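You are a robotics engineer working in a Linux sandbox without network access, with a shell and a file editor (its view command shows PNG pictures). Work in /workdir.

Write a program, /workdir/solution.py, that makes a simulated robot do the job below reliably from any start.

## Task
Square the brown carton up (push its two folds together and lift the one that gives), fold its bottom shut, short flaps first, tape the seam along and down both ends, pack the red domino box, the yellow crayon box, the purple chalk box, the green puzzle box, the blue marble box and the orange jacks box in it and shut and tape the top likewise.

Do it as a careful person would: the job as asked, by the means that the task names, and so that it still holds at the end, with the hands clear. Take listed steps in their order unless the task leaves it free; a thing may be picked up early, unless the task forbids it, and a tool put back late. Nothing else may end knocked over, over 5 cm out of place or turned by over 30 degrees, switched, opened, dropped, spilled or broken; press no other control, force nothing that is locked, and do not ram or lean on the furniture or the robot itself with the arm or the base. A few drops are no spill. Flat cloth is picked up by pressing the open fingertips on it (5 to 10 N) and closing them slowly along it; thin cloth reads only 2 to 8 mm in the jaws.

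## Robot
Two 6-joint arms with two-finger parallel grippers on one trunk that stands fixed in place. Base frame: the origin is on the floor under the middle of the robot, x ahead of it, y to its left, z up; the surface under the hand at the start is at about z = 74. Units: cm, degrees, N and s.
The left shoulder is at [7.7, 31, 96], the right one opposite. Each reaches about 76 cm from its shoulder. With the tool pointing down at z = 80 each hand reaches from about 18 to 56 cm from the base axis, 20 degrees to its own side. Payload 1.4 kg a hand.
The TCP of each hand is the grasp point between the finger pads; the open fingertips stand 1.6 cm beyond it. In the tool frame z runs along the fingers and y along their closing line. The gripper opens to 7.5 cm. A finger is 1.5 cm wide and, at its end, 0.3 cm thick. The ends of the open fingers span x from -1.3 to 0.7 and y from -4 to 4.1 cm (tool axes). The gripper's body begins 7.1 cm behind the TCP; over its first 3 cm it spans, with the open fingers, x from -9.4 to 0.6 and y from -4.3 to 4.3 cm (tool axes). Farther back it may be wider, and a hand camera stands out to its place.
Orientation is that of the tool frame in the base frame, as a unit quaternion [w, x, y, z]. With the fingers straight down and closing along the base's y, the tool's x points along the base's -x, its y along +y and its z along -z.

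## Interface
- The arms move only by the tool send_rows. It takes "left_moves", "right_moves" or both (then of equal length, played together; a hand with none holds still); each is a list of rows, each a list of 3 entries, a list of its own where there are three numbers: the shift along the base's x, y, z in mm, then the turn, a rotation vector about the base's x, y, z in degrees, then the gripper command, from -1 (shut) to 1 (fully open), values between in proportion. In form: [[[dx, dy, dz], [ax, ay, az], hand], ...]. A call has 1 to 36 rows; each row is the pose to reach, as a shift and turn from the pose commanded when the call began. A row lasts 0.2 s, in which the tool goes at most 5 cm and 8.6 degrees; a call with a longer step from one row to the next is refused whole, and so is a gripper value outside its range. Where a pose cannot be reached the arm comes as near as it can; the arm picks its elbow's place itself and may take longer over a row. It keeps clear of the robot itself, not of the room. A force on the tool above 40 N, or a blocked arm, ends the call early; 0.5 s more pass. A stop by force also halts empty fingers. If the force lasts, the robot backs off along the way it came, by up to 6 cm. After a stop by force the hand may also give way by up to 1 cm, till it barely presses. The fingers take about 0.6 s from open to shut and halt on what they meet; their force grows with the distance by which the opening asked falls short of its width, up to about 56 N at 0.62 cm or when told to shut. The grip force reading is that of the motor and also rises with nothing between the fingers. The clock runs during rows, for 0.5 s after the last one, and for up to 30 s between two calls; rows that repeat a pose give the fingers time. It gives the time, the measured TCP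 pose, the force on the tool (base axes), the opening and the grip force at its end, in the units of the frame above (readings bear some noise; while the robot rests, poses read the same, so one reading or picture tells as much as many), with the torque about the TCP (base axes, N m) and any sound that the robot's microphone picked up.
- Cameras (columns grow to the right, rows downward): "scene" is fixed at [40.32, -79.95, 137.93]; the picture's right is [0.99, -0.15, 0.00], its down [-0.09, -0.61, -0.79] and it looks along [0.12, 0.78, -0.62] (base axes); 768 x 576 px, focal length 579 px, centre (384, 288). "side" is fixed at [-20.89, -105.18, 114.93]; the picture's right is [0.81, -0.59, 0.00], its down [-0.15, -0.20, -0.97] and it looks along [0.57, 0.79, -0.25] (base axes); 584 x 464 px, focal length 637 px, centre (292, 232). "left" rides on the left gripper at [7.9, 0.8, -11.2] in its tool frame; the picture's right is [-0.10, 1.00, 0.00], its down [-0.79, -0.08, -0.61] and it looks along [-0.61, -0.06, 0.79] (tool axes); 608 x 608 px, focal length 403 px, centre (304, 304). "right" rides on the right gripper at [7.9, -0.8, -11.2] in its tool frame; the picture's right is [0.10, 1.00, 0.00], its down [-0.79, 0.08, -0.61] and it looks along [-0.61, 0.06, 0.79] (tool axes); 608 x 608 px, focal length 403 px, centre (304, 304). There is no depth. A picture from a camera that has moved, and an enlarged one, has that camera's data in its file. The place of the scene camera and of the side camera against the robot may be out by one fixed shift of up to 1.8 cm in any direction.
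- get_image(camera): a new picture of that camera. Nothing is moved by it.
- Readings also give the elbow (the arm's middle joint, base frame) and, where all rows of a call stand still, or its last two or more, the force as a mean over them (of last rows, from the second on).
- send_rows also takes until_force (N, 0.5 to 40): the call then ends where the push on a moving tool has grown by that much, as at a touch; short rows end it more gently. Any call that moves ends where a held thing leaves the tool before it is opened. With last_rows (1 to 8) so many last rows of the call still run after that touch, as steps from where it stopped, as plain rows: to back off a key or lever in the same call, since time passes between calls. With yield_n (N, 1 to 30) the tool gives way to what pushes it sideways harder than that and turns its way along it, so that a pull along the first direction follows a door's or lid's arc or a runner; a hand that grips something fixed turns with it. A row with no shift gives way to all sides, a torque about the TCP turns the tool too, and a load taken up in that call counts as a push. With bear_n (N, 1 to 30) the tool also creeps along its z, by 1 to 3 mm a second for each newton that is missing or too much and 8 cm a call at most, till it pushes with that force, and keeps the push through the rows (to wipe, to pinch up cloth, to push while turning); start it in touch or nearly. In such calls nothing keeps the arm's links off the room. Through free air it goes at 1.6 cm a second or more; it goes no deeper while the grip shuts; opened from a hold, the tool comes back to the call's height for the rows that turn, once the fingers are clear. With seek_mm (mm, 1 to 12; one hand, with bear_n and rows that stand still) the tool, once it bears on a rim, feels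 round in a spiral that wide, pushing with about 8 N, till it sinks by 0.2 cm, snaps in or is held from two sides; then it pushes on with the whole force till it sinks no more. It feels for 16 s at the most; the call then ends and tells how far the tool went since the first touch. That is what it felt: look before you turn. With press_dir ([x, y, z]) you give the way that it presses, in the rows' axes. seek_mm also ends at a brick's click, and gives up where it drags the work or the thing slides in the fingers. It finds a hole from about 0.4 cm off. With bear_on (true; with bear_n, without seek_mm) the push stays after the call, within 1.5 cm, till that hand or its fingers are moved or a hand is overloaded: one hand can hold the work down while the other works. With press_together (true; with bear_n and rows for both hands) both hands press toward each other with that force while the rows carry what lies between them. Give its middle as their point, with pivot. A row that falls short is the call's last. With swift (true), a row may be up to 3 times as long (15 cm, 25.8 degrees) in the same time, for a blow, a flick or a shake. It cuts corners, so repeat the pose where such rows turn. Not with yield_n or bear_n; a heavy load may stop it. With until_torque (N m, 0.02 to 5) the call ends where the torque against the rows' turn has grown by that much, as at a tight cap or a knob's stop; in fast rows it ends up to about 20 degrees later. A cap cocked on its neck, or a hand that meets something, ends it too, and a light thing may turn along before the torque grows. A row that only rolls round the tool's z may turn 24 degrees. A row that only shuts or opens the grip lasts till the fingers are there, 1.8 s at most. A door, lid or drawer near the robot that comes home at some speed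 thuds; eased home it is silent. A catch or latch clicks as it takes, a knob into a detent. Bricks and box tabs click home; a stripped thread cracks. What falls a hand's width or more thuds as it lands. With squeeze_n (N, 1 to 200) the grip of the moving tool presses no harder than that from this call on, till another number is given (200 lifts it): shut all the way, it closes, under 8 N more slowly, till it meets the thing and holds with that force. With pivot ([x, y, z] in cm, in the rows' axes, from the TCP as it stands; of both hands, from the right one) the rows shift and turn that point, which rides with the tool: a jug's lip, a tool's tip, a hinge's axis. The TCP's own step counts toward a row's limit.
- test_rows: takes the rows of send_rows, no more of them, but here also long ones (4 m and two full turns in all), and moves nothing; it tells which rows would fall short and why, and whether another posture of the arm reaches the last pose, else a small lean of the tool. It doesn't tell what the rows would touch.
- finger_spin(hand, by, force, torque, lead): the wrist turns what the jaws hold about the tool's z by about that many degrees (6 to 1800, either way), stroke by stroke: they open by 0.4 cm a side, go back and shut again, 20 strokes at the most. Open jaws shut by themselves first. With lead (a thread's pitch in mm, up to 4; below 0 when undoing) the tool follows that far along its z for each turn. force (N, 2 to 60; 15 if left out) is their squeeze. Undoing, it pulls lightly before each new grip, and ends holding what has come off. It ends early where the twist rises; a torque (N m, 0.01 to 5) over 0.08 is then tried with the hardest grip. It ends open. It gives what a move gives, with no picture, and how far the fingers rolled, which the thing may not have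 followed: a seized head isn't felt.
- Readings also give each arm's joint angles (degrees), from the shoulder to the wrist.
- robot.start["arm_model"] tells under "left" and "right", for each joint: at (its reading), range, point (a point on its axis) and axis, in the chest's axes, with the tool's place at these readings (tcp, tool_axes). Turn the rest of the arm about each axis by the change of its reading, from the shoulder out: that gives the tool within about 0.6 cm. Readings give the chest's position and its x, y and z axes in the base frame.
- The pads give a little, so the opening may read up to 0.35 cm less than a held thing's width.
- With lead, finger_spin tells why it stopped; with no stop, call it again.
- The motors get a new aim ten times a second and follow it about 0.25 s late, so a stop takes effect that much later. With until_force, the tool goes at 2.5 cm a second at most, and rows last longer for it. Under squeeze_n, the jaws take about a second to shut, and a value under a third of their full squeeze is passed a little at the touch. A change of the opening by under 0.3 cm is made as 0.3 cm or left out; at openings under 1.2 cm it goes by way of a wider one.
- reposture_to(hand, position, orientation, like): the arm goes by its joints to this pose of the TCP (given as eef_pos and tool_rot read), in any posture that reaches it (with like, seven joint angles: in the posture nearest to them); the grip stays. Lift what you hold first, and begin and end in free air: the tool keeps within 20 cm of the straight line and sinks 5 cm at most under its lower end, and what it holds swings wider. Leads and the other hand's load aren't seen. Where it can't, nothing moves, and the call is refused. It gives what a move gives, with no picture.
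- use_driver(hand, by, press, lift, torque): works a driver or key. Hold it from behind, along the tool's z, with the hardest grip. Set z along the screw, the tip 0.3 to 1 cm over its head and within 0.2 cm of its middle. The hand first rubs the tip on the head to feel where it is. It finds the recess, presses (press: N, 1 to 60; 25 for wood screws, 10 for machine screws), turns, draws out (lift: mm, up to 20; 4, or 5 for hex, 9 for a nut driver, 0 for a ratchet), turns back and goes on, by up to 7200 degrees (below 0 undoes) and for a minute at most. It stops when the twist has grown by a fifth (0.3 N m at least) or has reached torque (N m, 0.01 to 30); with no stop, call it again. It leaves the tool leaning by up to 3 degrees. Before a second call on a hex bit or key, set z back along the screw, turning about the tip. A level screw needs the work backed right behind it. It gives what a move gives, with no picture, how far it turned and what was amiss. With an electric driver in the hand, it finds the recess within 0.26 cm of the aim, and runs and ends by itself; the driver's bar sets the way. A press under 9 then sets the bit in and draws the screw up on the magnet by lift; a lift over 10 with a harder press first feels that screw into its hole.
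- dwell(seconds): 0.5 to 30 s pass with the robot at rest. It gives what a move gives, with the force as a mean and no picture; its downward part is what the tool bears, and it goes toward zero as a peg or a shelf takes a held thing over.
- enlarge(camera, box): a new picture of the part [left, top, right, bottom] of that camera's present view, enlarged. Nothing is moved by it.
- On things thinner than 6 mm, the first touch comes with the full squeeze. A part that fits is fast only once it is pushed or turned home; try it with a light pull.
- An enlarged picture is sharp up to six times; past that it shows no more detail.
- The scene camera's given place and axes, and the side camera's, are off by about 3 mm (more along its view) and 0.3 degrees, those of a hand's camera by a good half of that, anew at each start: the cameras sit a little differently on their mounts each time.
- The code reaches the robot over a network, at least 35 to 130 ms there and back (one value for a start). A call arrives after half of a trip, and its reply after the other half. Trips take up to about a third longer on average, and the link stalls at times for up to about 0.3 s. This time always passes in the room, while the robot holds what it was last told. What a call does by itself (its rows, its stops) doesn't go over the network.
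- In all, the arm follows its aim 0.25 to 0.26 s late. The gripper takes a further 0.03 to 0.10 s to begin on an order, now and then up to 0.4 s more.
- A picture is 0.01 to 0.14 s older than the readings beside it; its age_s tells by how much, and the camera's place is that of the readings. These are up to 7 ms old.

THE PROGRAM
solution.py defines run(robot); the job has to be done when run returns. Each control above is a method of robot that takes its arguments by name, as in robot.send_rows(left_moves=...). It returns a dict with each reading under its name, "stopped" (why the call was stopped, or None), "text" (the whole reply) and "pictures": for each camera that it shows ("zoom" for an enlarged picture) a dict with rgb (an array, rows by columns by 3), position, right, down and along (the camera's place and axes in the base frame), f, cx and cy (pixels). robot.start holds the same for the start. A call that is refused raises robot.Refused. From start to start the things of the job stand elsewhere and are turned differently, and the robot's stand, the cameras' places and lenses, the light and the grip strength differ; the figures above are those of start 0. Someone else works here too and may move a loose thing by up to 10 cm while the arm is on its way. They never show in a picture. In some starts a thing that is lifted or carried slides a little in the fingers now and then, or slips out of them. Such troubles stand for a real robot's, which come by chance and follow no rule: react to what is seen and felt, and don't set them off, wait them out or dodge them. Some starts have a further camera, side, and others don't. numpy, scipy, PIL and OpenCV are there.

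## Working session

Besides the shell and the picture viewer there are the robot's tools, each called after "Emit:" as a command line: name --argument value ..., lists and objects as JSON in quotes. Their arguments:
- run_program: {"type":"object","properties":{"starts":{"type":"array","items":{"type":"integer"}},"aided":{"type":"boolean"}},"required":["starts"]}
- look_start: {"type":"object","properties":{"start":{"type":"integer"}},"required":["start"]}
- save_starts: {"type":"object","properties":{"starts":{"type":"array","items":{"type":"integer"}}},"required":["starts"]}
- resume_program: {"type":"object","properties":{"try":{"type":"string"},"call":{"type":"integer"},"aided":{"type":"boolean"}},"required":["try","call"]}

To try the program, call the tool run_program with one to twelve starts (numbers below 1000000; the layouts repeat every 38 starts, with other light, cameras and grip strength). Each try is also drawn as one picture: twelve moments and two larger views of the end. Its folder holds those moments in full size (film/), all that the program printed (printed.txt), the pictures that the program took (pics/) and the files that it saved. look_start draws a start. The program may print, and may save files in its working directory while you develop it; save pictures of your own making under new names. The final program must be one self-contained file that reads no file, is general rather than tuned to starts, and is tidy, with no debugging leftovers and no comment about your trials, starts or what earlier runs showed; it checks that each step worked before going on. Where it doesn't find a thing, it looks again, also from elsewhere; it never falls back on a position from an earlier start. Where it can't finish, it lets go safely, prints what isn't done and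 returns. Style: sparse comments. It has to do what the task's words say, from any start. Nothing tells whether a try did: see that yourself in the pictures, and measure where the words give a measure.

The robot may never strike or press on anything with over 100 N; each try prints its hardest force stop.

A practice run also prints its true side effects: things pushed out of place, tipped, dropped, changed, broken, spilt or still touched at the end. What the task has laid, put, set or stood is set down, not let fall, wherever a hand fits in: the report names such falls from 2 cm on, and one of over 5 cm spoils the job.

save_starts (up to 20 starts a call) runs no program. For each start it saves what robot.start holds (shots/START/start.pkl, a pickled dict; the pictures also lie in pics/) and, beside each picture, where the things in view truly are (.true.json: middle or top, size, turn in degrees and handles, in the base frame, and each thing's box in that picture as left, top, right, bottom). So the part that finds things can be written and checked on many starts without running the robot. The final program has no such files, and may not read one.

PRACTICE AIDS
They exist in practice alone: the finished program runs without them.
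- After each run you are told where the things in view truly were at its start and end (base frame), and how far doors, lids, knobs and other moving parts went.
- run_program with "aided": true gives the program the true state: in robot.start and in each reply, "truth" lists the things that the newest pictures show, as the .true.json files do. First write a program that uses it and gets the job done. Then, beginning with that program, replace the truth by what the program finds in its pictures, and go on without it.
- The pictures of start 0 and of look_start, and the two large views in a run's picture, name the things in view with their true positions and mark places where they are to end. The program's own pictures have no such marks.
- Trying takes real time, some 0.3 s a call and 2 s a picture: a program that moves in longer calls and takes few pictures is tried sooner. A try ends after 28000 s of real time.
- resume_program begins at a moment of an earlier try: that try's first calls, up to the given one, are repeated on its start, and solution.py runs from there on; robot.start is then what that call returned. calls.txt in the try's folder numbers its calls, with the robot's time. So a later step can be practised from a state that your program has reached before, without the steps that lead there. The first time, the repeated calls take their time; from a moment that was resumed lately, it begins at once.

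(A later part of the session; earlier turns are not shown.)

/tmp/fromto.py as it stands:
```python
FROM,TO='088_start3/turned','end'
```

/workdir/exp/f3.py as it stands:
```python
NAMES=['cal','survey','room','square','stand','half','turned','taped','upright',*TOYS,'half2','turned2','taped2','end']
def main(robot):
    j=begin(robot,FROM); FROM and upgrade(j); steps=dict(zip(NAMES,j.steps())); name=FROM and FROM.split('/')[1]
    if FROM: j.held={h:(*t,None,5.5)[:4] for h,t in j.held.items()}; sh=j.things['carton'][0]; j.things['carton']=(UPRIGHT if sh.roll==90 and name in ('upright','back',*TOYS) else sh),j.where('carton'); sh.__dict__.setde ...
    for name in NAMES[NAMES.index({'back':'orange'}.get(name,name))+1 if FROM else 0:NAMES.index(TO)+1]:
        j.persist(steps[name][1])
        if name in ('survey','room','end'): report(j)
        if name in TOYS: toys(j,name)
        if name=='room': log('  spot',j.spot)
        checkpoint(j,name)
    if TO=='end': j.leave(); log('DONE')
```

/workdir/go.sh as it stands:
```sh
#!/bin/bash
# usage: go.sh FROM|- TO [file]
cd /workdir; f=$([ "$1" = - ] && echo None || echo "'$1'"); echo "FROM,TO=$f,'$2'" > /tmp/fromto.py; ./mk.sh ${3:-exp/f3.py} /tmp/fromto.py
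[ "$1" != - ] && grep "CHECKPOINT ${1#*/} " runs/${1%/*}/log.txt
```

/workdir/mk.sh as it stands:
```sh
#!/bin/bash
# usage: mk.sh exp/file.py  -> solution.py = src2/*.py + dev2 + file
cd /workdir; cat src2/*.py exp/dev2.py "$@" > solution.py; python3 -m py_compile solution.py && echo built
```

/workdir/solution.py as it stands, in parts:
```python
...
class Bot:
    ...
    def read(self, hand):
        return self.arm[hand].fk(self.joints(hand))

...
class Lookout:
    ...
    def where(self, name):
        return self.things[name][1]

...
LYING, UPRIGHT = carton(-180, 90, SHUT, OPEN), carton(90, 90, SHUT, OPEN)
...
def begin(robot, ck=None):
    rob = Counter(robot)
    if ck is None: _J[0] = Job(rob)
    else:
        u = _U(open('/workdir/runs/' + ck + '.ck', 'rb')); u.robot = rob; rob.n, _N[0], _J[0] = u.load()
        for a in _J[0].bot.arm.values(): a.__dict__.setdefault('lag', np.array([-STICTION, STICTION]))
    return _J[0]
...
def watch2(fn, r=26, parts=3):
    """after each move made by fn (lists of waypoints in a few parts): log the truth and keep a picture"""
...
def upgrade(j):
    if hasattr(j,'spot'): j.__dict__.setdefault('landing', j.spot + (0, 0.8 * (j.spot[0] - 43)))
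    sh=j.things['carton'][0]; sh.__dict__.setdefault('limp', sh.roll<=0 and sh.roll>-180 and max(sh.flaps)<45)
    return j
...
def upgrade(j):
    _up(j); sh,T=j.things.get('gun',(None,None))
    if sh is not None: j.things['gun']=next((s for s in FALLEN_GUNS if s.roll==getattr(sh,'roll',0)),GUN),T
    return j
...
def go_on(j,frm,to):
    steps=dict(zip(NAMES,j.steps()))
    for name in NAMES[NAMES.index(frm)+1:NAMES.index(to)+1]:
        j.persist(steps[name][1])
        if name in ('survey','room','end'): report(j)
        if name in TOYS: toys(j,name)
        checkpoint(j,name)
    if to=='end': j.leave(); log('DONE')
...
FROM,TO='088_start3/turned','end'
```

```bash
cd /workdir && cat src2/g_hand.py src2/h_gun.py | head -400
```

```text
# ---------------------------------------------------------------- handling

POSTURES = np.array([aim(leaning(rot(Z, way) @ X, lean), rot(Z, spin) @ X) for lean in (0, 15, 30, 45, 60)
                     for way in range(0, 360 if lean else 1, 30) for spin in range(5, 365, 30)])
TOY_SQUEEZE, TOY_WEIGHT, GUN_WEIGHT = 18, 1.2, 4.5


def both(function, *args, **options):
    return {h: function(h, *args, **options) for h in HANDS}


def each(value):
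    return {h: value for h in HANDS}


def backed(T, by=1.0):
    """The pose from which a grip is approached."""
    return shifted(T, by * (4.5 * Z - 3.5 * T[:3, 2]))


def toy_grip(size, flip, lean, along, depth):
    """The tool's pose in a toy's frame; the fingers lean away from the camera's side, and reach depth below its top."""
    R = rot(Z, flip) @ aim(leaning(X, lean), -X)
    corner = vec(0.7 if lean > 0 else -1.3, 0, 1.6)
    p = reaching((along, 0, 0), R, vec(-0.3, 0, 1.2))[:3, 3] * (1, 1, 0)
    return pose(p + Z * (max(size[2] - depth, 0.4) - (R @ corner)[2]), R)


class Handler(Lookout):
    """Takes things, puts them down and slides the carton."""

    def clearance(self, pts, but=()):
        """How far the points keep from the things."""
        near = [(s, T) for name, (s, T) in self.things.items()
                if name not in but and np.linalg.norm(pts - T[:3, 3], axis=1).min() < (12 if name in TOYS else 40)]
        return min([s.clearance(apply(inv(T), pts)).min() for s, T in near], default=9.0)

    def in_the_way(self, shape, T):
        """Whether a thing at this pose lies where the carton needs room."""
        return any(zone.outside(apply(T, shape.rows[:, 0])).min() < 0 for zone in self.zones)

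    def ease(self, hand, T, opening, but=()):
        """How well the hand can come to this grip: at least 0 if it can, and 1 with room to spare."""
        arm, stations = self.bot.arm[hand], [T, backed(T, 0.4), backed(T)]
        reach = arm.margin(T, stations[2]) - 2
        if reach < 0:
            return reach - 9
        pts = np.vstack([apply(U, outline(opening)) for U in stations[:2]])
        body = pts[np.tile(outline(opening)[:, 2] < -3, 2)]
        ease = min(1.0, reach / 8, self.clearance(pts, but) - 0.25, body[:, 2].min() - TABLE - 1.5)
        return ease if pts[:, 0].min() > TRUNK_FRONT + 5 else min(ease, arm.from_trunk(arm.ik(T)[0]) - 0.7)

    def take(self, hand, name, plan, squeeze, width, weight):
        """Grips a thing and lifts it a little. plan() gives the grip in its frame, the opening, and the grip's skew."""
        bot, arm = self.bot, self.bot.arm[hand]
        for _ in range(5):
            grip, opening, skew = plan()
            shape, T = self.things[name]
            bot.jaws(**{hand: opening}, rows=2)
            bot.make_way(hand, T @ skew @ grip)
            bot.travel(hand, backed(T @ skew @ grip))
            bot.settle(hand, tries=1)
            seen = locate([bot.view(hand)], shape, T, 1.5, 10)
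            if not seen.sure:
                self.find(name)
                continue
            self.things[name] = shape, seen.T
            if gap(seen.T, T)[0] > 1.2 or gap(seen.T, T)[1] > 8:
                continue
            goal = seen.T @ skew @ grip
            bot.move(**{hand: backed(goal, 0.5)})
            bot.settle(hand, within=0.15)
            bot.move(**{hand: goal}, step=1.0)
            bot.settle(hand, within=0.3, tries=2 * int(bot.miss(hand)[2] < 1.5))
            if np.linalg.norm(bot.miss(hand)) < 0.9:
                bot.jaws(**{hand: 0}, squeeze=squeeze, rows=7)
                if abs(bot.width(hand) - width + 0.1) < 0.5:
                    slid_by = inv(skew) @ inv(seen.T) @ bot.read(hand)
                    arm.carry(shape, shifted(grip, (slid_by[:3, 3] - grip[:3, 3]) * (1, 0, 1)), weight)
                    self.held[hand] = name, *self.things.pop(name), opening
                    bot.move(**{hand: shifted(goal, 3.5 * Z)}, step=1.2)
                    return
                bot.jaws(**{hand: opening})
            bot.move(**{hand: backed(goal)})
            self.find(name)
        raise Failure(f"the {name} cannot be gripped")

    def release(self, hand, T, opening):
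        """Lowers what the hand holds till it rests at T, and opens."""
        bot, arm = self.bot, self.bot.arm[hand]
        goal = T @ arm.grip
        bot.move(**{hand: shifted(goal, 1.5 * Z)}, step=1.5)
        bot.settle(hand, tries=2)
        bot.move(**{hand: goal}, step=0.5)
        arm.weight = 0.0
        bot.press(**{hand: -1.0 * Z}, rows=3)
        bot.press(**{hand: 0 * Z}, rows=1)
        bot.jaws(**{hand: opening}, rows=4)
        name, shape, _, _ = self.held.pop(hand)
        self.things[name] = shape, T
        arm.carry()

    def as_planned(self, name, grip, opening, skew=np.eye(4)):
        """A plan for taking a thing that holds as long as the thing stays as it is now."""
        shape, T = self.things[name]

        def plan():
            if self.things[name][0] is not shape or (np.array(gap(self.where(name), T)) > (2.5, 10)).any():
                raise Moved(f"the {name} has moved")
            return grip, opening, skew

        return plan

    def put(self, hand, T, opening, away=None):
        bot, arm = self.bot, self.bot.arm[hand]
        goal = T @ arm.grip
        bot.make_way(hand, goal)
        bot.travel(hand, shifted(goal, 4.5 * Z), step=2.5)
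        self.release(hand, T, opening)
        bot.move(**{hand: backed(goal) if away is None else shifted(goal, away)}, step=1.5)

    def find(self, name):
        if name == "gun":
            self.search(name, [GUN, *FALLEN_GUNS], HANDS[::-1])
            return
        (a, b, c), before = TOYS[name], self.where(name)
        shapes = [toy(name, size) for size in ((a, b, c), (a, c, b), (b, c, a))]
        self.search(name, shapes, HANDS if before[1, 3] > 0 else HANDS[::-1])
        shape, T = self.things[name]
        self.things[name] = shape, slid(T, (0, 0, 180 * (T[:3, 0] @ before[:3, 0] < 0)))

    def find_fallen(self, name):
        self.find(name)

    def let_go(self):
        """Eases off, sets down what the hands hold, and looks for what has slipped out of them."""
        bot, fallen = self.bot, []
        for hand, arm in bot.arm.items():
            if hand in self.held:
                bot.jaws(**{hand: 0})
                if bot.width(hand) < 1.0:
                    name, shape, _, _ = self.held.pop(hand)
                    T = bot.read(hand) @ inv(arm.grip)
                    self.things[name] = shape, placed(T[0, 3], T[1, 3], yaw_of(T))
                    fallen.append(name)
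            if hand not in self.held:
                arm.carry()
                bot.jaws(**{hand: max(bot.width(hand), 3.0 * (bot.width(hand) > 0.1))})
            arm.goal, arm.trim = bot.read(hand), np.zeros(6)
            bot.press(**{hand: 0 * Z})
        for hand in HANDS:
            bot.back_off(hand)
        for name in fallen:
            self.find_fallen(name)
        for hand, (_, _, T, opening) in list(self.held.items()):
            self.put(hand, T, opening)

    def toy_grips(self, hand, name):
        """Ways to grip the toy, the best first: their merit, the grip, the opening and the skew."""
        (shape, T), found = self.things[name], []
        size, arm = shape.size, self.bot.arm[hand]
        for twist, tilt in ((0, 0), (12, 0), (-12, 0), (0, 9), (0, -9), (12, 9), (-12, 9), (12, -9), (-12, -9)):
            skew = pose(Z * 3 * sind(abs(tilt)), rot(Z, twist) @ rot(X, tilt))
            for flip, lean, along, depth in product((0, 180), (-15, 0, 15, 30, 42, 52), (0, -1, 1), (2.6, 1.6)):
                grip = toy_grip(size, flip, lean, along * (size[0] / 2 - 2.2), depth)
                if arm.margin(T @ skew @ grip) < 2:
                    continue
                for spare in (2.2, 1.3)[:1 + (twist == 0)]:
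                    opening = min(7.5, size[1] + spare + abs(twist) / 20)
                    ease = self.ease(hand, T @ skew @ grip, opening, [name])
                    cost = abs(twist) / 30 + abs(tilt) / 20 + abs(lean) / 150 + 0.2 * abs(along) - 0.15 * (depth + spare)
                    if ease > -0.4:
                        found.append((min(ease, 0.7) * (1 if ease > 0 else 5) - cost, grip, opening, skew))
            if len(found) > 30 and max(f[0] for f in found) > 1:
                break
        return sorted(found, key=lambda f: -f[0])

    def poking(self, hand, points, but):
        """The hand's poses, all turned alike, with a shut fingertip on each of the points; or None."""
        arm = self.bot.arm[hand]
        away = unit((np.mean(points, 0) - arm.base) * (1, 1, 0))
        for least, lean, spin in product((5, 0.5), (20, 32, 42, 50, 56, 62), (0, 80, -80)):
            R = aim(leaning(away, lean), rot(Z, spin) @ -away)
            poses = [reaching(p, R, vec(0.7 * cosd(spin), 0, 1.6)) for p in points]
            body = np.vstack([apply(T, outline(0.0)[outline(0.0)[:, 2] < -3]) for T in poses])
            if arm.margin(*poses, shifted(poses[0], 2.5 * Z)) > least:
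                trunk = min(arm.from_trunk(arm.ik(T)[0]) for T in poses)
                if body[:, 2].min() > TABLE + 2 and self.clearance(body, but) > 0.8 and trunk > 1:
                    return poses
        return None

    def drag(self, paths, force):
        """Presses the fingertips down on something, and draws it along by their friction."""
        bot = self.bot
        bot.move(**{h: shifted(path[0], 1.3 * Z) for h, path in paths.items()})
        bot.settle(*paths, tries=1)
        bot.move(**{h: path[0] for h, path in paths.items()}, push={h: -force * Z for h in paths}, rows=4)
        bot.move(**{h: path[1:] + path[-1:] for h, path in paths.items()}, step=0.9)
        lags = {h: -bot.miss(h) * (1, 1, 0) for h in paths}
        bot.move(**{h: shifted(path[-1], lags[h]) for h, path in paths.items()}, rows=3)
        bot.move(**{h: path[-1] for h, path in paths.items()}, rows=2)
        bot.move(**{h: shifted(path[-1], 4.5 * Z) for h, path in paths.items()}, push={h: 0 * Z for h in paths}, rows=5)

    def draw_near(self, name):
        """Drags a thing closer that lies beyond a grip, or a toy over onto its face if it stands on a narrow side."""
        bot, (shape, T) = self.bot, self.things[name]
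        hand = min(HANDS, key=lambda h: np.linalg.norm(bot.arm[h].base - T[:3, 3]))
        home = unit((bot.arm[hand].base - T[:3, 3]) * (1, 1, 0))
        ways = [far * rot(Z, a) @ home for far in (9, 6) for a in (0, 25, -25, 50, -50)]
        if name in TOYS and shape.size != TOYS[name]:
            ways = [side * (shape.size[2] + 1) * T[:3, 1] for side in (1, -1)]
        way = max(ways, key=lambda d: min(2.0, *(self.clearance(self.corners(name) + t * d, [name]) for t in (0.5, 1))))
        top = T[:3, 3] + shape.corners[:, 2].max() * Z + (0.5 if name in TOYS else -2.2) * home
        path = self.poking(hand, [top, top + way], [name])
        expect(path, f"the {name} is out of reach")
        bot.jaws(**{hand: 0}, rows=2)
        bot.make_way(hand, path[0])
        bot.travel(hand, shifted(path[0], 4 * Z + 3 * home))
        self.drag({hand: path}, 4 if name in TOYS else 9)
        self.things[name] = shape, shifted(T, way)
        self.find(name)

    def free_places(self, name, xs, ys, yaws, zones=(), shape=None):
        """Poses on the table for a thing, each with its distance from the others and from the zones."""
        rim, places = (shape or self.things[name][0]).rows[::2, 0], []
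        for x, y, yaw in product(xs, ys, yaws):
            T = placed(x, y, yaw)
            pts = apply(T, rim)
            if self.table.inset(pts) > 1.0 and all(zone.outside(pts).min() > 0.7 for zone in zones):
                places.append((self.clearance(pts, [name]), T))
        return places

    def move_toy(self, name, places):
        """Brings a toy to the first of these places that a hand can serve."""
        for _ in range(4):
            options = sorted(((g[0] + 0.2 * (h == "left"), h, *g[1:]) for h in HANDS for g in self.toy_grips(h, name)),
                             key=lambda o: -o[0])[:40]
            choice = next(((o, T) for least in (0.7, 0) for first in (options[:8], options[8:]) for T in places()
                           for o in first if self.ease(o[1], T @ o[2], o[3], [name]) >= least), None)
            if choice is None:
                self.draw_near(name)
                continue
            (_, hand, grip, opening, skew), target = choice
            plan = self.as_planned(name, grip, opening, skew)
            self.take(hand, name, plan, TOY_SQUEEZE, self.things[name][0].size[1], TOY_WEIGHT)
            return self.put(hand, target, opening)
        raise Failure(f"the {name} box cannot be moved")

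    def approach(self, **poses):
        """Brings the hands near the carton, and makes sure that it is still where it was."""
        self.bot.make_way(*next(iter(poses.items())))
        for hand, T in poses.items():
            self.bot.travel(hand, T)
        shape, T = self.things["carton"]
        views = [self.bot.view("scene", T[:3, 3] + shape.middle * Z, 28)] + [self.bot.view(h) for h in poses]
        near, far = locate(views, shape, T, 1, 4), locate(views, shape, T, 10, 12)
        if far.fair and far.merit > near.merit - 0.05:
            if gap(T, far.T)[0] > 1.6 or gap(T, far.T)[1] > 5:
                self.things["carton"] = shape, far.T
                raise Moved("the carton has moved")

    def lay_out(self, place):
        """Drags the flat carton to a place, with its length across the robot."""
        for _ in range(8):
            T = self.where("carton")
            turn = wrap(-90 - yaw_of(T))
            if np.linalg.norm(T[:2, 3] - place) < 2 and abs(turn) < 5:
                return
            frames = [blend(T, placed(*place, yaw_of(T) + np.clip(turn, -65, 65)), t) for t in np.linspace(0, 1, 7)]
            for bearing in (125, 100, 145):
                way = frames[3][:3, :3].T @ rot(Z, bearing) @ X
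                paths = {h: self.poking(h, [apply(F, r * way + 0.9 * Z) for F in frames], ["carton"])
                         for h, r in (("left", 10), ("right", -8.5))}
                if all(paths.values()):
                    break
            expect(all(paths.values()), "the hands cannot reach the carton")
            self.bot.jaws(left=0, right=0, rows=2)
            self.approach(**{h: shifted(path[0], 4.5 * Z) for h, path in paths.items()})
            self.drag(paths, 3.5)
            self.things["carton"] = FLAT, frames[-1]
            self.see_carton(reach=3, turn=12, free=HANDS)
        raise Failure("the carton does not slide")

    def fingering(self, hand, frames, normal, half, height):
        """The hand's poses, one for each frame of the carton, with a fingertip on the middle of this face."""
        arm, top = self.bot.arm[hand], self.things["carton"][0].corners[:, 2].max()
        pts = outline(0.0) - FINGERTIP
        far = np.linalg.norm(pts, axis=1)
        middle = blend(frames[0], frames[-1], 0.5)
        choices = []
        for follow in (1.0, 0.5, 0.0)[:1 + 2 * (gap(frames[0], frames[-1])[1] > 10)]:
            poses, scores = [], []
            for T in frames:
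                R = rot(Z, (1 - follow) * wrap(yaw_of(middle) - yaw_of(T))) @ POSTURES
                p = pts @ R.transpose(0, 2, 1)
                z = p[..., 2] + height
                out = -np.where((far < 2.5) & (z < top), p @ normal, 9).min(1)
                room = np.minimum(np.maximum(p @ normal + out[:, None], z - top), z)
                scores.append((room / np.minimum(far, 9).clip(1))[:, far > 2.5].min(1))
                poses.append((R, np.outer(half + out, normal) + height * Z))
            for i, score in enumerate(np.min(scores, 0)):
                if score > 0.08:
                    choices.append((min(score, 0.4), [T @ reaching(p[i], R[i]) for T, (R, p) in zip(frames, poses)]))
        best = (-np.inf, None)
        for score, path in sorted(choices, key=lambda c: -c[0]):
            if 50 * score + 15 < best[0]:
                break
            above = shifted(path[0], 5 * Z + 2.5 * frames[0][:3, :3] @ normal)
            after = shifted(path[-1], 2.5 * frames[-1][:3, :3] @ normal)
            merit = 50 * score + min(15, arm.margin(path[0], path[-1])) - 3 * abs(path[0][2, 2] + 0.8)
            if merit > best[0] and arm.margin(above, *path) > 2:
                qs = [arm.ik(T)[0] for T in (above, *path, after)]
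                room = min(self.clearance(apply(T, outline(0.0)), ["carton"]) for T in path)
                if np.abs(np.diff(qs, axis=0)).max() < 60 and min(map(arm.from_trunk, qs)) > 1:
                    best = max(best, (merit + 10 * min(0, room - 1), path), key=lambda b: b[0])
        return best[1]

    def clamp(self, normal, goal):
        """One stroke: presses the fingertips on two opposite faces and takes the carton to the goal."""
        bot, (shape, T) = self.bot, self.things["carton"]
        half = (vec(LONG, WIDE, 0) + BOARD) @ np.abs(normal)
        force = 5 if shape.limp else 11
        count = 1 + int(np.ceil(max(gap(T, goal)[1] / 23, gap(T, goal)[0] / 12, 1)))
        frames = [blend(T, goal, t) for t in np.linspace(0, 1, count)]
        normals = {"left": normal, "right": -normal}
        paths = {h: self.fingering(h, frames, n, half, shape.middle - 0.7) for h, n in normals.items()}
        if not all(paths.values()):
            return False

        def outward(hand, i):
            return frames[i][:3, :3] @ normals[hand]

        def hands(i, out, up=0.0):
            return {h: shifted(paths[h][i], out * outward(h, i) + up * Z) for h in HANDS}

        def squeeze(i):
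            return {h: -force * outward(h, i) for h in HANDS}

        bot.jaws(left=0, right=0, rows=2)
        self.approach(**hands(0, 2.5, 5))
        bot.move(**hands(0, 1.5), step=1.5)
        bot.settle(*HANDS)
        bot.move(**hands(0, 0), push=squeeze(0), rows=6)
        out, i = np.mean([bot.miss(h) @ outward(h, 0) for h in HANDS]), 0
        stations = [(k, 1.0) for k in range(1, count - 1)] + [(count - 1, t) for t in (0.5, 0.8, 1.0)]
        for i, t in stations if abs(out) < 1.3 else []:
            lag = {h: -bot.miss(h) * (1, 1, 0) * (i == count - 1 and t > 0.5) for h in HANDS}
            goals = {h: blend(hands(i - 1, out, 0.8)[h], U, t) for h, U in hands(i, out, 0.8).items()}
            self.things["carton"] = shape, blend(frames[i - 1], frames[i], t)
            bot.move(**{h: shifted(U, lag[h]) for h, U in goals.items()}, step=1.0, turn=4,
                     push={h: (1 - t) * squeeze(i - 1)[h] + t * squeeze(i)[h] for h in HANDS})
        bot.move(**hands(i, out + 0.5), push=each(0 * Z), rows=5)
        bot.move(**{h: [hands(i, 2.5)[h], hands(i, 2.5, 5)[h]] for h in HANDS}, step=1.5)
        self.see_carton(reach=3, turn=12, free=HANDS)
        return True

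    def slide(self, place, half_turn=False, within=(1.5, 4.0)):
        """Slides the carton to a place, with its length across the robot."""
        shape, T = self.things["carton"]
        turn = (120 - yaw_of(T)) % 360 - 30 if half_turn else wrap(-90 - yaw_of(T), 180)
        for count in range(10):
            T = self.where("carton")
            slack = 1 + 0.4 * np.clip(count - 3 * half_turn, 0, 3)
            if np.linalg.norm(T[:2, 3] - place) < slack * within[0] and abs(turn) < slack * within[1]:
                self.things["carton"] = shape, T if T[1, 0] < 0 else slid(T, (0, 0, 180))
                return
            strokes = []
            for normal, most in product((X, -X, Y, -Y)[:4 if shape.roll % 180 else 2], (46, 32, 18)):
                bearing = wrap(yaw_of(T) + atand(normal[1], normal[0]) - 90)
                step = np.clip(bearing + turn, -most, most) - bearing
                if abs(bearing) < 62 and (abs(turn - step) < max(abs(turn) - 8, 0.1) or abs(turn) < within[1]):
                    strokes.append((abs(turn - step) + abs(bearing) / 10, normal, step))
            strokes.sort(key=lambda s: s[0])
            goals = [(n, placed(*(T[:2, 3] + t * (place - T[:2, 3])), yaw_of(T) + step))
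                     for t in (1, 0.5) for _, n, step in strokes]
            expect(any(self.clamp(*g) for g in goals), "the hands cannot reach round the carton")
            turn -= wrap(yaw_of(self.where("carton")) - yaw_of(T))
        raise Failure("the carton does not slide")


# ---------------------------------------------------------------- the tape gun

TAPING_GRIP = pose(HANDLE, aim(leaning(X, 15), X))


def handle_grips():
    """Grips from above for carrying the gun, the steadiest first."""
    for flip, lean, along in product((1, -1), (15, 28, 40, 50, 0, -15, -30, -42), (-9.5, -11.5, -14, -16.5)):
        corner = vec(0.7 if lean * flip >= 0 else -1.3, 0, 1.6)
        grip = reaching((along, HANDLE[1], 0.7), aim(leaning(X, lean), -flip * X), corner)
        if GUN.parts[0].outside(apply(grip, outline(2.2))).min() > 0.3 and grip[0, 3] > -17:
            yield grip


CARRYING_GRIPS = sorted(handle_grips(), key=lambda grip: grip[0, 3] < -16)


class Gunner(Handler):
```

```bash
cd /workdir && cat src2/g_hand.py src2/h_gun.py | tail -n +401; cat src2/f_look.py
```

```text
    """Moves the tape gun, and lays tape with it."""

    def gun_grips(self, T, least=0.0, among=CARRYING_GRIPS):
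        return [grip for grip in among if self.ease("right", T @ grip, 5.5, ["gun"]) >= least]

    def move_gun(self, places):
        """Carries the gun to the first of these places that one grip serves, or else to where it is easier to take."""
        now = self.where("gun")
        grips = {least: self.gun_grips(now, least) for least in (0.5, 0)}
        if not grips[0]:
            return self.draw_near("gun")

        def first(places):
            return next(((grip, T) for T in places for least in grips for grip in self.gun_grips(T, least, grips[least])), None)

        def halfway():
            found = self.free_places("gun", (38, 44, 50), (-48, -54, -60), range(-60, 61, 20))
            found.sort(key=lambda p: abs(yaw_of(p[1]) + 25) / 10 - min(p[0], 4))
            return (T for room, T in found if room > 1.5 and gap(T, now)[1] > 15)

        choice = first(places) or first(halfway())
        expect(choice, "there is no place within reach for the tape gun")
        self.take("right", "gun", self.as_planned("gun", choice[0], 5.5), 200, 2.2, GUN_WEIGHT)
        self.put("right", choice[1], 5.5)
        self.see_gun()

    def tip_gun_over(self):
        """Pushes the gun, which stands on an edge, over onto its plate."""
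        bot, (shape, T) = self.bot, self.things["gun"]
        way = -(T @ shape.frame)[:3, 2]
        path = self.poking("right", [apply(T @ shape.frame, 7.8 * Z) + 3.4 * Z], [])
        expect(path, "the fallen tape gun is out of reach")
        bot.jaws(right=0, rows=2)
        bot.make_way("right", path[0])
        bot.travel("right", shifted(path[0], 5 * Z - 2 * way))
        bot.move(right=path[0], step=1.5)
        bot.move(right=shifted(path[0], 8.5 * way), step=0.7)
        bot.move(right=shifted(path[0], 4 * way + 7 * Z))
        self.things["gun"] = GUN, shifted(T, 8 * way)
        self.find("gun")

    def turn_gun_up(self):
        """Takes the gun, which lies hub down, by its handle and stands it on the rim of its roll."""
        (shape, now), edge = self.things["gun"], tape_gun(-100, 5)
        grips = [shape.frame @ turned(G, rot(X, 180), (0, HANDLE[1], 2.9)) for G in CARRYING_GRIPS]
        grips = [G for G in grips if self.ease("right", now @ G, 5.5, ["gun"]) >= 0]
        places = self.free_places("gun", np.arange(32, 66, 4), np.arange(-72, -30, 4), range(0, 360, 20), shape=edge)
        places.sort(key=lambda p: np.linalg.norm(p[1][:2, 3] - (45, -55)) - 3 * min(p[0], 7))
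        ends = [T @ edge.frame @ inv(shape.frame) for room, T in places if room > 3]
        grip, end = next(((G, T) for least in (0.5, 0) for T in ends for G in grips[:4]
                          if self.ease("right", T @ G, 7.5, ["gun"]) >= least), (None, None))
        if grip is None:
            return self.draw_near("gun")
        self.take("right", "gun", self.as_planned("gun", grip, 5.5), 200, 2.2, GUN_WEIGHT)
        self.put("right", end, 7.5, away=Z - 7 * (end @ grip)[:3, 2])
        self.find("gun")

    def right_gun(self):
        for _ in range(6):
            if self.things["gun"][0] is GUN:
                return
            self.turn_gun_up() if self.things["gun"][0].roll == 180 else self.tip_gun_over()
        raise Failure("the tape gun does not come to lie on its plate")

    def see_gun(self):
        seen = locate([self.bot.view("right")], GUN, self.where("gun"), 3, 15)
        if seen.sure:
            self.things["gun"] = GUN, seen.T
        else:
            self.find("gun")

    def gun_ready(self, T, least=0.0):
        return self.ease("right", T @ TAPING_GRIP, 5.5, ["gun"]) >= least and not self.in_the_way(GUN, T)

    def stage_gun(self):
        """Lays the gun out of the way, turned so that the wrist can take it for taping."""
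        for _ in range(6):
            self.right_gun()
            now = self.where("gun")
            if self.gun_ready(now):
                return
            places = self.free_places("gun", np.arange(32, 66, 3), np.arange(-76, -44, 3), (10, 22, 35, -110, -125), self.zones)
            near = self.gun_home if gap(now, self.gun_home)[0] > 12 else now
            places.sort(key=lambda p: gap(p[1], near)[0] + gap(p[1], near)[1] / 8 - 3 * min(p[0], 4))
            self.move_gun(T for least in (0.9, 0.3) for room, T in places if room > 1.5 and self.gun_ready(T, least))
        raise Failure("the tape gun cannot be laid ready")

    def return_gun(self):
        if self.gun_home is None:
            return
        for _ in range(6):
            self.right_gun()
            off = gap(*(T @ pose((-4, -1, 0)) for T in (self.where("gun"), self.gun_home)))
            if off[0] < 2 and off[1] < 10:
                return
            self.move_gun([self.gun_home])
        raise Failure("the tape gun is not back in its place")

    def pick_gun(self):
        def plan():
            if self.things["gun"][0] is not GUN or not self.gun_ready(self.where("gun")):
                raise Moved("the tape gun has moved")
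            return TAPING_GRIP, 5.5, np.eye(4)

        self.take("right", "gun", plan, 200, 2.2, GUN_WEIGHT)
        self.sit_gun(self.bot.arm["right"].grip)

    def rest_gun(self):
        self.put("right", *self.held["right"][2:])
        self.see_gun()

    def sit_gun(self, grip):
        self.bot.arm["right"].carry(GUN, grip, GUN_WEIGHT, apply(inv(grip), ROLLER))

    def see_gun_held(self):
        """Sees how the gun, held upright, sits between the pads."""
        bot, arm = self.bot, self.bot.arm["right"]
        views = [bot.view("right")]
        tool = bot.read("right")
        guess = tool @ inv(arm.grip)
        views.append(bot.view("scene", guess[:3, 3], 20))

        def slip(T, x):
            return nudged(tool, x) @ inv(tool) @ T

        def fit(x, z, turn):
            start = slip(guess, vec(x, 0, z, 0, turn, 0))
            return Sighting(views, GUN, start, (1.2, 0.8, 0.5, 0.3, 0.2), slip, (0.5, 0.15, 0.5, 1.5, 5, 1.5))

        seen = max((fit(*x) for x in product((0, -1.2, 1.2), (0, -0.8, 0.8), (0, -7, 7, -16, 16))),
                   key=lambda s: s.share + min(s.count, 80) / 200 - 0.01 * gap(s.T, guess)[1])
        expect(seen.share > 0.5 and seen.count > 25, "the tape gun is not to be seen in the hand")
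        self.sit_gun(inv(seen.T) @ tool)

    def strip(self, B, force, midway):
        """Rolls tape up the right end wall and along the seam to past its middle. B lies amid the upper hinges."""
        bot, arm, u = self.bot, self.bot.arm["right"], B[:3, 0]
        wall, top, aside = LONG + BOARD + 0.9, 1.3, 0.0

        def roller_at(x, z, tilt):
            down, axle = leaning(-u, tilt), np.cross(u, Z)
            R = np.column_stack([down, np.cross(axle, down), axle])
            return reaching(apply(B, (x, aside, z)), R, ROLLER) @ arm.grip

        def go(x, z, tilt=12, push=(0, 0), step=0.6, rows=2, steer=0.6):
            nonlocal aside
            pushes = {"right": push[0] * u + push[1] * Z, "left": bot.arm["left"].push[2] * Z - 0.6 * push[0] * u}
            bot.move(right=roller_at(x, z, tilt), push=pushes, step=step, turn=4, rows=rows)
            at = apply(inv(B), bot.tip("right"))
            aside = np.clip(aside - steer * at[1], -2, 2)
            return at

        def up_the_wall():
            go(wall + 2.5, -6.2, step=1.5, steer=0)
            bot.settle("right")
            bot.heard = ""
            edge, ahead = go(wall, -6.2, push=(-1, 0))[0], 0.0
            for z, share in ((-6.4, 0.6), (-6.4, 1), (-4.6, 1), (-3, 1), (-1.6, 1), (-0.5, 0.9), (top - 0.9, 0.7)):
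                at = go(np.clip(edge, wall - 2, wall + 2), z - ahead, push=(-share * force, share * (z < 0)))
                if at[2] > 0:
                    break
                edge, ahead = at[0], np.clip(ahead + 0.7 * (at[2] - z) * (z > -6), -1, 2)
                expect(abs(edge - wall) < 2.5, "the roller is not on the carton's wall")
            return edge

        bot.travel("right", roller_at(wall + 6, -5, 12), step=2.5)
        self.see_gun_held()
        for shift in (0, 1.5, -3):
            B, aside = B @ pose(shift * Y), 0.0
            edge = up_the_wall()
            if "rip" in bot.heard:
                go(edge - 0.2, top + 1.1, push=(-0.5, 0))
                go(edge - 2.1, top + 0.9)
                at = go(edge - 2.1, top, push=(-1, -force - 1), rows=5)
                for x, tilt in ((8.5, 15), (6.5, 15), (4.5, 15), (2, 22), (0, 25), (-2, 25)):
                    expect(at[2] > -1.5, "the roller is not on the carton")
                    if x == 2:
                        midway()
                    rips = bot.heard.count("rip")
                    at = go(x, np.clip(at[2], top - 1, top + 1), tilt, push=(-1.5, -force - 3))
                    force = min(force + (bot.heard.count("rip") == rips), 8)
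                go(at[0], at[2], 30, steer=0, rows=4)
                go(at[0], at[2] + 4, 35, steer=0, step=1)
                go(8, 10, 30, step=2, steer=0)
                break
            go(edge, -1, steer=0)
            go(edge + 2.5, -1, steer=0, step=1)
        go(19, 7, 20, step=2, steer=0)
        self.see_gun_held()

    def tape_seen(self, B, views):
        """How far tape runs from the top's right edge: down the end wall, and along the seam."""
        runs = []
        for way, normal, length in ((-Z, X, 7), (-X, Z, 21.5)):
            steps = np.arange(0.8, length, 0.5)
            line = apply(B, (LONG + BOARD) * X + steps[:, None, None] * way + np.outer((-4.5, -1.1, 1.1, 4.5), Y))
            taped = np.zeros(len(steps), bool)
            for view in views:
                if unit(apply(inv(B), view.T[:3, 3]) - LONG * X) @ normal > 0.15:
                    pixels = view.project(line)
                    tint = np.log(view.sample(view.rgb, pixels) + 0.01) @ (1, 0, -1)
                    card = np.where(view.sample(view.free, pixels[:, ::3]) > 0.99, tint[:, ::3], 9).min(1)
                    middle = np.where(view.sample(view.free, pixels[:, 1:3]) > 0.99, tint[:, 1:3], 0).max(1)
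                    taped |= (middle > card + 0.2) & (card > 0.1)
            bare = ~(taped[:-1] | taped[1:])
            runs.append(steps[np.append(bare, True).argmax()])
        return runs


# ---------------------------------------------------------------- finding things

# the colour that gives a thing away, its height and the size of its patch
MARKS = {"carton": ("card", 0.5, 20), "gun": ("tape", 4, 8), **{c: (c, 0.7 * s[2], 4) for c, s in TOYS.items()}}
BENCH = np.array([(x, y, TABLE + 2) for x in (32, 44, 56) for y in range(-50, 40, 12)], float)


class Lookout:
    """Knows where the things are."""

    def __init__(self, robot):
        self.bot = Bot(robot)
        self.things, self.held, self.table_views, self.zones = self.bot.obstacles, {}, [], []
        self.table = self.gun_home = None

    def where(self, name):
        return self.things[name][1]

    def corners(self, name):
        shape, T = self.things[name]
        return apply(T, shape.corners)

    def glance(self, hand, target, away=34.0, side=None, steep=65):
        """A view of the target from the hand's camera, or None if the arm cannot get one."""
        bot, arm, choices = self.bot, self.bot.arm[hand], []
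        home = unit((arm.base - target) * (1, 1, 0) if side is None else side)
        for rise, bearing, far in product((75, 60, 45, 33), (0, -35, 35), (1, 1.3)):
            side = rot(Z, bearing) @ home
            T = watching(target, target + far * away * (side * cosd(rise) + Z * sind(rise)), side)
            q, margin = arm.ik(T)
            if margin > 5 and bot.room(hand, q) > 4:
                choices.append((abs(rise - steep) + abs(bearing) / 3 + 50 * far, T))
        if not choices:
            return None
        bot.travel(hand, min(choices, key=lambda c: c[0])[1])
        return bot.view(hand)

    def patches(self, view, name):
        """Where the view shows the thing's colour, other than on what is known."""
        others = [(s, T) for n, (s, T) in self.things.items() if n in ("gun", "sign") and n != name]
        return [p for p in spots(view, *MARKS[name], 4) if all(s.clearance(apply(inv(T), p + 2 * Z)) >= 1 for s, T in others)
                and (name == "carton" or self.table is None or self.table.inset([p]) > (-4 if name in TOYS else -12))]

    def scan(self, view, name, shapes):
        """The best sighting of the thing among the patches of its colour, or None."""
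        reach, turn = 2 + MARKS[name][2] / 3, 90 if name in TOYS else 180
        found = [locate([view], shape, pose(p), reach + 2 * (shape in FALLEN_GUNS), turn)
                 for p in self.patches(view, name) for shape in shapes]
        return max((s for s in found if s.sure), key=lambda s: s.merit, default=None)

    def sweep(self, hands, near):
        """Views of the table: the scene camera's, then the hands', nearest first."""
        self.bot.stand_back(BENCH if near is None else near + 6 * np.vstack([np.eye(3), -np.eye(3)[:2]]))
        yield self.bot.view("scene", vec(46, 8, TABLE) if near is None else near, 32)
        yield self.bot.view("scene")
        targets = [(h, vec(x, y * self.bot.arm[h].side, TABLE)) for h in hands for y in (15, 55, 35, -5, 72) for x in (42, 62)]
        if near is not None:
            targets = [(hands[0], near)] + sorted(targets, key=lambda t: np.linalg.norm(t[1] - near))
        for hand, target in targets:
            self.bot.stand_back(target[None], [OTHER[hand]])
            view = self.bot.idle([hand]) and self.glance(hand, target)
            if view:
                yield view

    def search(self, name, shapes, hands=HANDS):
        near, tried = self.where(name)[:3, 3] if name in self.things else None, []
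        self.bot.jaws(**{h: 0 for h in self.bot.idle() if h not in self.held}, rows=2)
        for view in self.sweep(hands, near):
            seen = self.scan(view, name, shapes)
            for p in self.patches(view, name)[:2] if view.camera in HANDS else []:
                if not seen and all(np.linalg.norm(p - q) > 6 for q in tried):
                    tried.append(p)
                    closer = self.glance(view.camera, p + 4 * Z, 40)
                    seen = closer and self.scan(closer, name, shapes)
            if seen:
                self.things[name] = seen.shape, seen.T
                return
        raise Failure(f"the {name} is not to be found")

    def see_carton(self, shapes=None, guess=None, reach=1.5, turn=5.0, free=(), views=()):
        """Finds the carton near the guess, in the likeliest of these shapes. The free hands may go and look."""
        bot = self.bot
        shapes, guess = shapes or [self.things["carton"][0]], self.where("carton") if guess is None else guess
        middle = guess[:3, 3] + shapes[0].middle * Z
        bot.stand_back(apply(guess, shapes[0].corners[::3]), free)
        views = [bot.view("scene", middle, 21 + reach), *views]

        def best(reach, turn):
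            return max((locate(views, shape, guess, reach, turn) for shape in shapes), key=lambda s: s.merit)

        seen = best(reach, turn)
        if not seen.sure or seen.share < 0.8 or seen.doubt > 0.15:
            idle = [h for h in bot.idle() if all(v.camera != h for v in views)]
            views += filter(None, (self.glance(h, middle, 40) if h in free else bot.view(h) for h in idle))
            seen = best(reach, turn)
        if not seen.fair or seen.merit < 0.8:
            views[0] = bot.view("scene", middle, 36)
            near, far = best(reach, turn), best(14, 60)
            if far.fair and (not seen.fair or far.merit > near.merit + 0.1):
                seen = far
        expect(seen.fair, "the carton is not to be seen as it should be")
        self.things["carton"] = seen.shape, seen.T
        return views

    def calibrate(self):
        """Takes the flat carton as a target, to learn where the hands and the cameras truly are."""
        bot = self.bot
        for _ in range(3):
            self.search("carton", [FLAT])
            bot.stand_back(self.corners("carton")[::3])
            T = self.where("carton")
            views = [bot.view("scene", T[:3, 3], 26)]
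            sign = locate([bot.view("scene")], SIGN, pose(T[:3, 3] + 24 * X), 26, 45)
            if sign.sure:
                self.things["sign"] = SIGN, sign.T
            for hand in HANDS:
                for U in viewpoints(bot, hand, T[:3, 3], 8):
                    bot.travel(hand, U)
                    views.append(bot.view(hand))
                bot.stand_back(self.corners("carton")[::3], [hand])
            views.append(bot.view("scene", T[:3, 3], 26))
            fits = [(v, resect(v, FLAT, T, 2 if v.camera == "scene" else 6)) for v in views]
            fits = [(v, cov) for v, cov in fits if cov is not None]
            T, misfit = adjust(bot, fits, T)
            good = [v.camera for (v, _), m in zip(fits, misfit) if m < 6]
            if good.count("scene") == 2 and min(good.count(h) for h in HANDS) >= 5:
                break
        else:
            raise Failure("the cameras and the arms do not agree")
        for h, arm in bot.arm.items():
            arm.goal, arm.turning = bot.read(h), bot.joints(h)
        for view in views:
            view.T = bot.lens(view)
        self.things["carton"], self.table_views = (FLAT, T), views[::2]

    def survey(self):
        bot = self.bot
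        bot.stand_back(BENCH)
        whole, close = bot.view("scene"), bot.view("scene", vec(48, 14, TABLE), 30)
        if "sign" in self.things:
            self.things["sign"] = SIGN, locate([whole], SIGN, self.where("sign"), 4, 4).T
        looks = [self.glance("right", vec(x, y, TABLE), 40) for x, y in ((58, -58), (38, -62))]
        looks = [v for v in looks if v]
        self.table, self.table_views = Tabletop(self.table_views + [whole] + looks), []
        for name, views in [("gun", looks + [whole])] + [(colour, [close, whole]) for colour in TOYS]:
            shape = GUN if name == "gun" else toy(name, TOYS[name])
            seen = next(filter(None, (self.scan(v, name, [shape]) for v in views)), None)
            if seen:
                self.things[name] = shape, seen.T
            else:
                self.search(name, [shape], HANDS[::-1] if name == "gun" else HANDS)
        self.gun_home = self.where("gun")
```

```bash
cd /workdir && cat > exp/x1.py <<'EOF'
def main(robot):
    j=upgrade(begin(robot,FROM))
    j.held={h:(*t,None,5.5)[:4] for h,t in j.held.items()}
    j.things['carton']=UPRIGHT,j.where('carton'); UPRIGHT.__dict__.setdefault('flaps',(0,0,0))
    watch2('fold_far_flap',r=22,parts=1); watch2('fold_near_flap',r=22,parts=1)
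    go_on(j,'orange',TO)
EOF
./go.sh 088_start1/orange end exp/x1.py; python3 -c "import ast;ast.parse(open('/workdir/solution.py').read())"; cat src2/c_things.py
```

```text
built
CHECKPOINT orange call 1024 t 1688.9 real 1587


# ---------------------------------------------------------------- the things

LONG, WIDE, BOARD, FLAP, HINGE = 11.0, 7.5, 0.35, 7.62, 4.57


def panels(wall, bottom, top, frame):
    """The carton's boards. In the frame, at its middle, x runs along the long walls and y to its top."""
    lean, parts = WIDE * vec(cosd(wall), 0, sind(wall)), []
    folds = [-LONG * X - lean, LONG * X - lean, LONG * X + lean, -LONG * X + lean]
    for i in range(4):
        a, b = folds[i], folds[(i + 1) % 4]
        half, hinge = np.linalg.norm(b - a) / 2, HINGE - BOARD * (i % 2)
        T = frame @ pose((a + b) / 2, np.column_stack([unit(b - a), Y, np.cross(unit(b - a), Y)]))
        parts.append(block((-half, half), (-hinge, hinge), (-BOARD, 0), "card", T))
        for end, angle in ((-1, bottom[i]), (1, top[i])):
            if angle is not None:
                F = T @ pose((0, end * hinge, -BOARD / 2), rot(X, end * angle))
                parts.append(block((0.25 - half, half - 0.25), (0, end * FLAP), (-BOARD / 2, BOARD / 2), "card", F))
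    return parts


OPEN, SHUT = (0, 0, 0, 0), (90, 90, 90, 90)


@lru_cache(maxsize=None)
def carton(roll, wall=90, bottom=OPEN, top=OPEN):
    """The carton on the table, rolled about its length: 0 on a long wall, -90 bottom up, 90 upright."""
    frame = pose(R=rot(X, roll))
    low = min(part.corners[:, 2].min() for part in panels(wall, bottom, top, frame))
    shape = Shape(panels(wall, bottom, top, shifted(frame, -low * Z)), 1.0)
    shape.middle, shape.roll, shape.wall, shape.flaps, shape.limp = -low, roll, wall, (0, 0, 0), max(bottom) < 45
    return shape


TOYS = {"red": (10, 4.8, 3.4), "yellow": (9.2, 5.2, 2.2), "purple": (8.5, 4.5, 2.6),
        "green": (7.5, 5.5, 3.6), "blue": (7, 5, 3.6), "orange": (6.2, 4.4, 3.0)}


@lru_cache(maxsize=None)
def toy(colour, size):
    shape = Shape([block((-size[0] / 2, size[0] / 2), (-size[1] / 2, size[1] / 2), (0, size[2]), colour)], 0.6)
    shape.size = size
    return shape


ROLLER, HANDLE = vec(10.9, -6.1, 3.2), vec(-8.6, -3.0, 2.3)


def gun_parts(T):
    return [disc((0, 0), 5.4, (0.8, 5.6), "tape", T), disc((0, 0), 3.65, (5.5, 5.65), "red", T),
            block((-18.8, -5.8), (-4.1, -1.9), (1.7, 4.1), "red", T), disc(ROLLER, 1.2, (0.8, 5.6), "black", T)]


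@lru_cache(maxsize=None)
def tape_gun(roll=0, pitch=0):
    """The tape gun on the table, rolled about its handle; at 0 it lies on its plate."""
    frame = pose(R=rot(Y, -pitch) @ rot(X, roll))
    low = min(part.corners[:, 2].min() for part in gun_parts(frame) if len(part.corners) > 8) - 0.8 * (abs(roll) < 60) * cosd(roll)
    frame = shifted(frame, -apply(frame, 3.2 * Z) * (1, 1, 0) - low * Z)
    shape = Shape(gun_parts(frame), 0.7)
    shape.frame, shape.roll = frame, roll
    return shape


GUN, FALLEN_GUNS = tape_gun(), [tape_gun(-90, 22.4), tape_gun(-90, 31), tape_gun(90, 6), tape_gun(180)]
SIGN = Shape([block((0, 0.4), (-21.1, 21.1), (0, 30.1), "white", pose(R=rot(Y, 30)))], 1.5)
```

Emit:
resume_program --try "088_start1" --call 1024 --aided true

```text
start 1: the program ran to its end; ended at 2551 s after 542 calls; force stops 0; side effects: post carton back is still touched; picture: runs/094_start1/film.png
truly, at the start (base frame, cm): brown carton middle [47.9, -14.0, 74.2], turned -74.0 degrees; red domino box middle [34.4, 3.5, 75.7], turned -158.0 degrees; brown carton inside top [44.1, -15.1, 81.8], turned -74.0 degrees; yellow crayon box middle [45.2, 7.4, 75.1], turned 91.0 degrees; purple chalk box middle [55.9, 6.6, 75.3], turned 82.0 degrees; green puzzle box middle [64.9, 20.5, 75.8], turned 129.0 degrees; blue marble box middle [43.5, 23.9, 75.8], turned 42.0 degrees; orange jacks box middle [68.6, 4.9, 75.5], turned 124.0 degrees; brown carton left bottom flap middle [39.3, -12.8, 74.8], turned to 0.0 degrees (shut 90.0, open 0.0); brown carton front bottom flap middle [39.8, -16.3, 74.2], turned to 0.0 degrees (shut 90.0, open 0.0); brown carton back bottom flap middle [43.9, -30.7, 75.1], turned to 0.0 degrees (shut 90.0, open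 0.0); brown carton left wall middle [47.0, -10.7, 74.8], turned to 2.0 degrees (shut 90.0, open 0.0); brown carton right bottom flap middle [45.2, -34.0, 74.4], turned to -0.0 degrees (shut 90.0, open 0.0); brown carton back wall middle [52.0, -28.5, 75.1], turned to 178.0 degrees (shut 90.0, open 0.0); brown carton left top flap middle [54.6, -8.5, 74.8], turned to 0.0 degrees (shut 90.0, open 0.0); brown carton right wall middle [52.9, -31.9, 74.4], turned to 2.0 degrees (shut 90.0, open 0.0)
truly, at the end (base frame, cm): brown carton middle [29.3, -3.0, 78.7], turned 56.0 degrees; brown carton inside top [35.6, -7.3, 74.8], turned 56.0 degrees; yellow crayon box middle [35.6, -1.7, 75.8], turned -123.0 degrees; blue marble box middle [33.1, -4.9, 78.9], turned -122.0 degrees; brown carton back wall middle [42.3, -11.2, 78.7], turned to 92.3 degrees (shut 90.0, open 0.0); brown carton left wall middle [29.5, -16.3, 78.7], turned to 87.7 degrees (shut 90.0, open 0.0); brown carton left bottom flap middle [31.5, -13.1, 74.5], turned to 89.7 degrees (shut 90.0, open 0.0); brown carton back bottom flap middle [39.1, -9.0, 74.2], turned to 90.0 degrees (shut 90.0, open 0.0); brown carton left top flap middle [31.5, -13.1, 83.4], turned to 82.7 degrees (shut 90.0, open 0.0); brown carton back top flap middle [40.4, -9.9, 86.3], turned to 37.3 degrees (shut 90.0, open 0.0); brown carton right top flap middle [40.1, -1.1, 83.0], turned to 88.3 degrees (shut 90.0, open 0.0); brown carton front bottom flap middle [32.4, -5.1, 74.2], turned to 90.0 degrees (shut 90.0, open 0.0); brown carton right wall middle [42.1, 2.1, 78.7], turned to 87.7 degrees (shut 90.0, open 0.0); brown carton front top flap middle [29.4, -3.0, 87.1], turned to 1.3 degrees (shut 90.0, open 0.0); brown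 carton right bottom flap middle [40.1, -1.1, 74.5], turned to 89.7 degrees (shut 90.0, open 0.0); red tape gun middle [51.2, -57.0, 76.9], turned 41.0 degrees
truly, parts that move: brown carton left bottom flap turns from 90 (shut) to 0 (open) degrees: 0 at the start, 0 to 89.7 on the way, 89.7 at the end; brown carton front bottom flap turns from 90 (shut) to 0 (open) degrees: 0 at the start, 0 to 90 on the way, 90 at the end; brown carton back bottom flap turns from 90 (shut) to 0 (open) degrees: 0 at the start, 0 to 90 on the way, 90 at the end; brown carton left wall turns from 90 (shut) to 0 (open) degrees: 2 at the start, 2 to 87.7 on the way, 87.7 at the end; brown carton right bottom flap turns from 90 (shut) to 0 (open) degrees: -0 at the start, -0 to 89.7 on the way, 89.7 at the end; brown carton back wall turns from 90 (shut) to 0 (open) degrees: 178 at the start, 92.3 to 178 on the way, 92.3 at the end; brown carton left top flap turns from 90 (shut) to 0 (open) degrees: 0 at the start, -0.6 to 124.8 on the way, 82.7 at the end; brown carton right wall turns from 90 (shut) to 0 (open) degrees: 2 at the start, 2 to 87.7 on the way, 87.7 at the end
```

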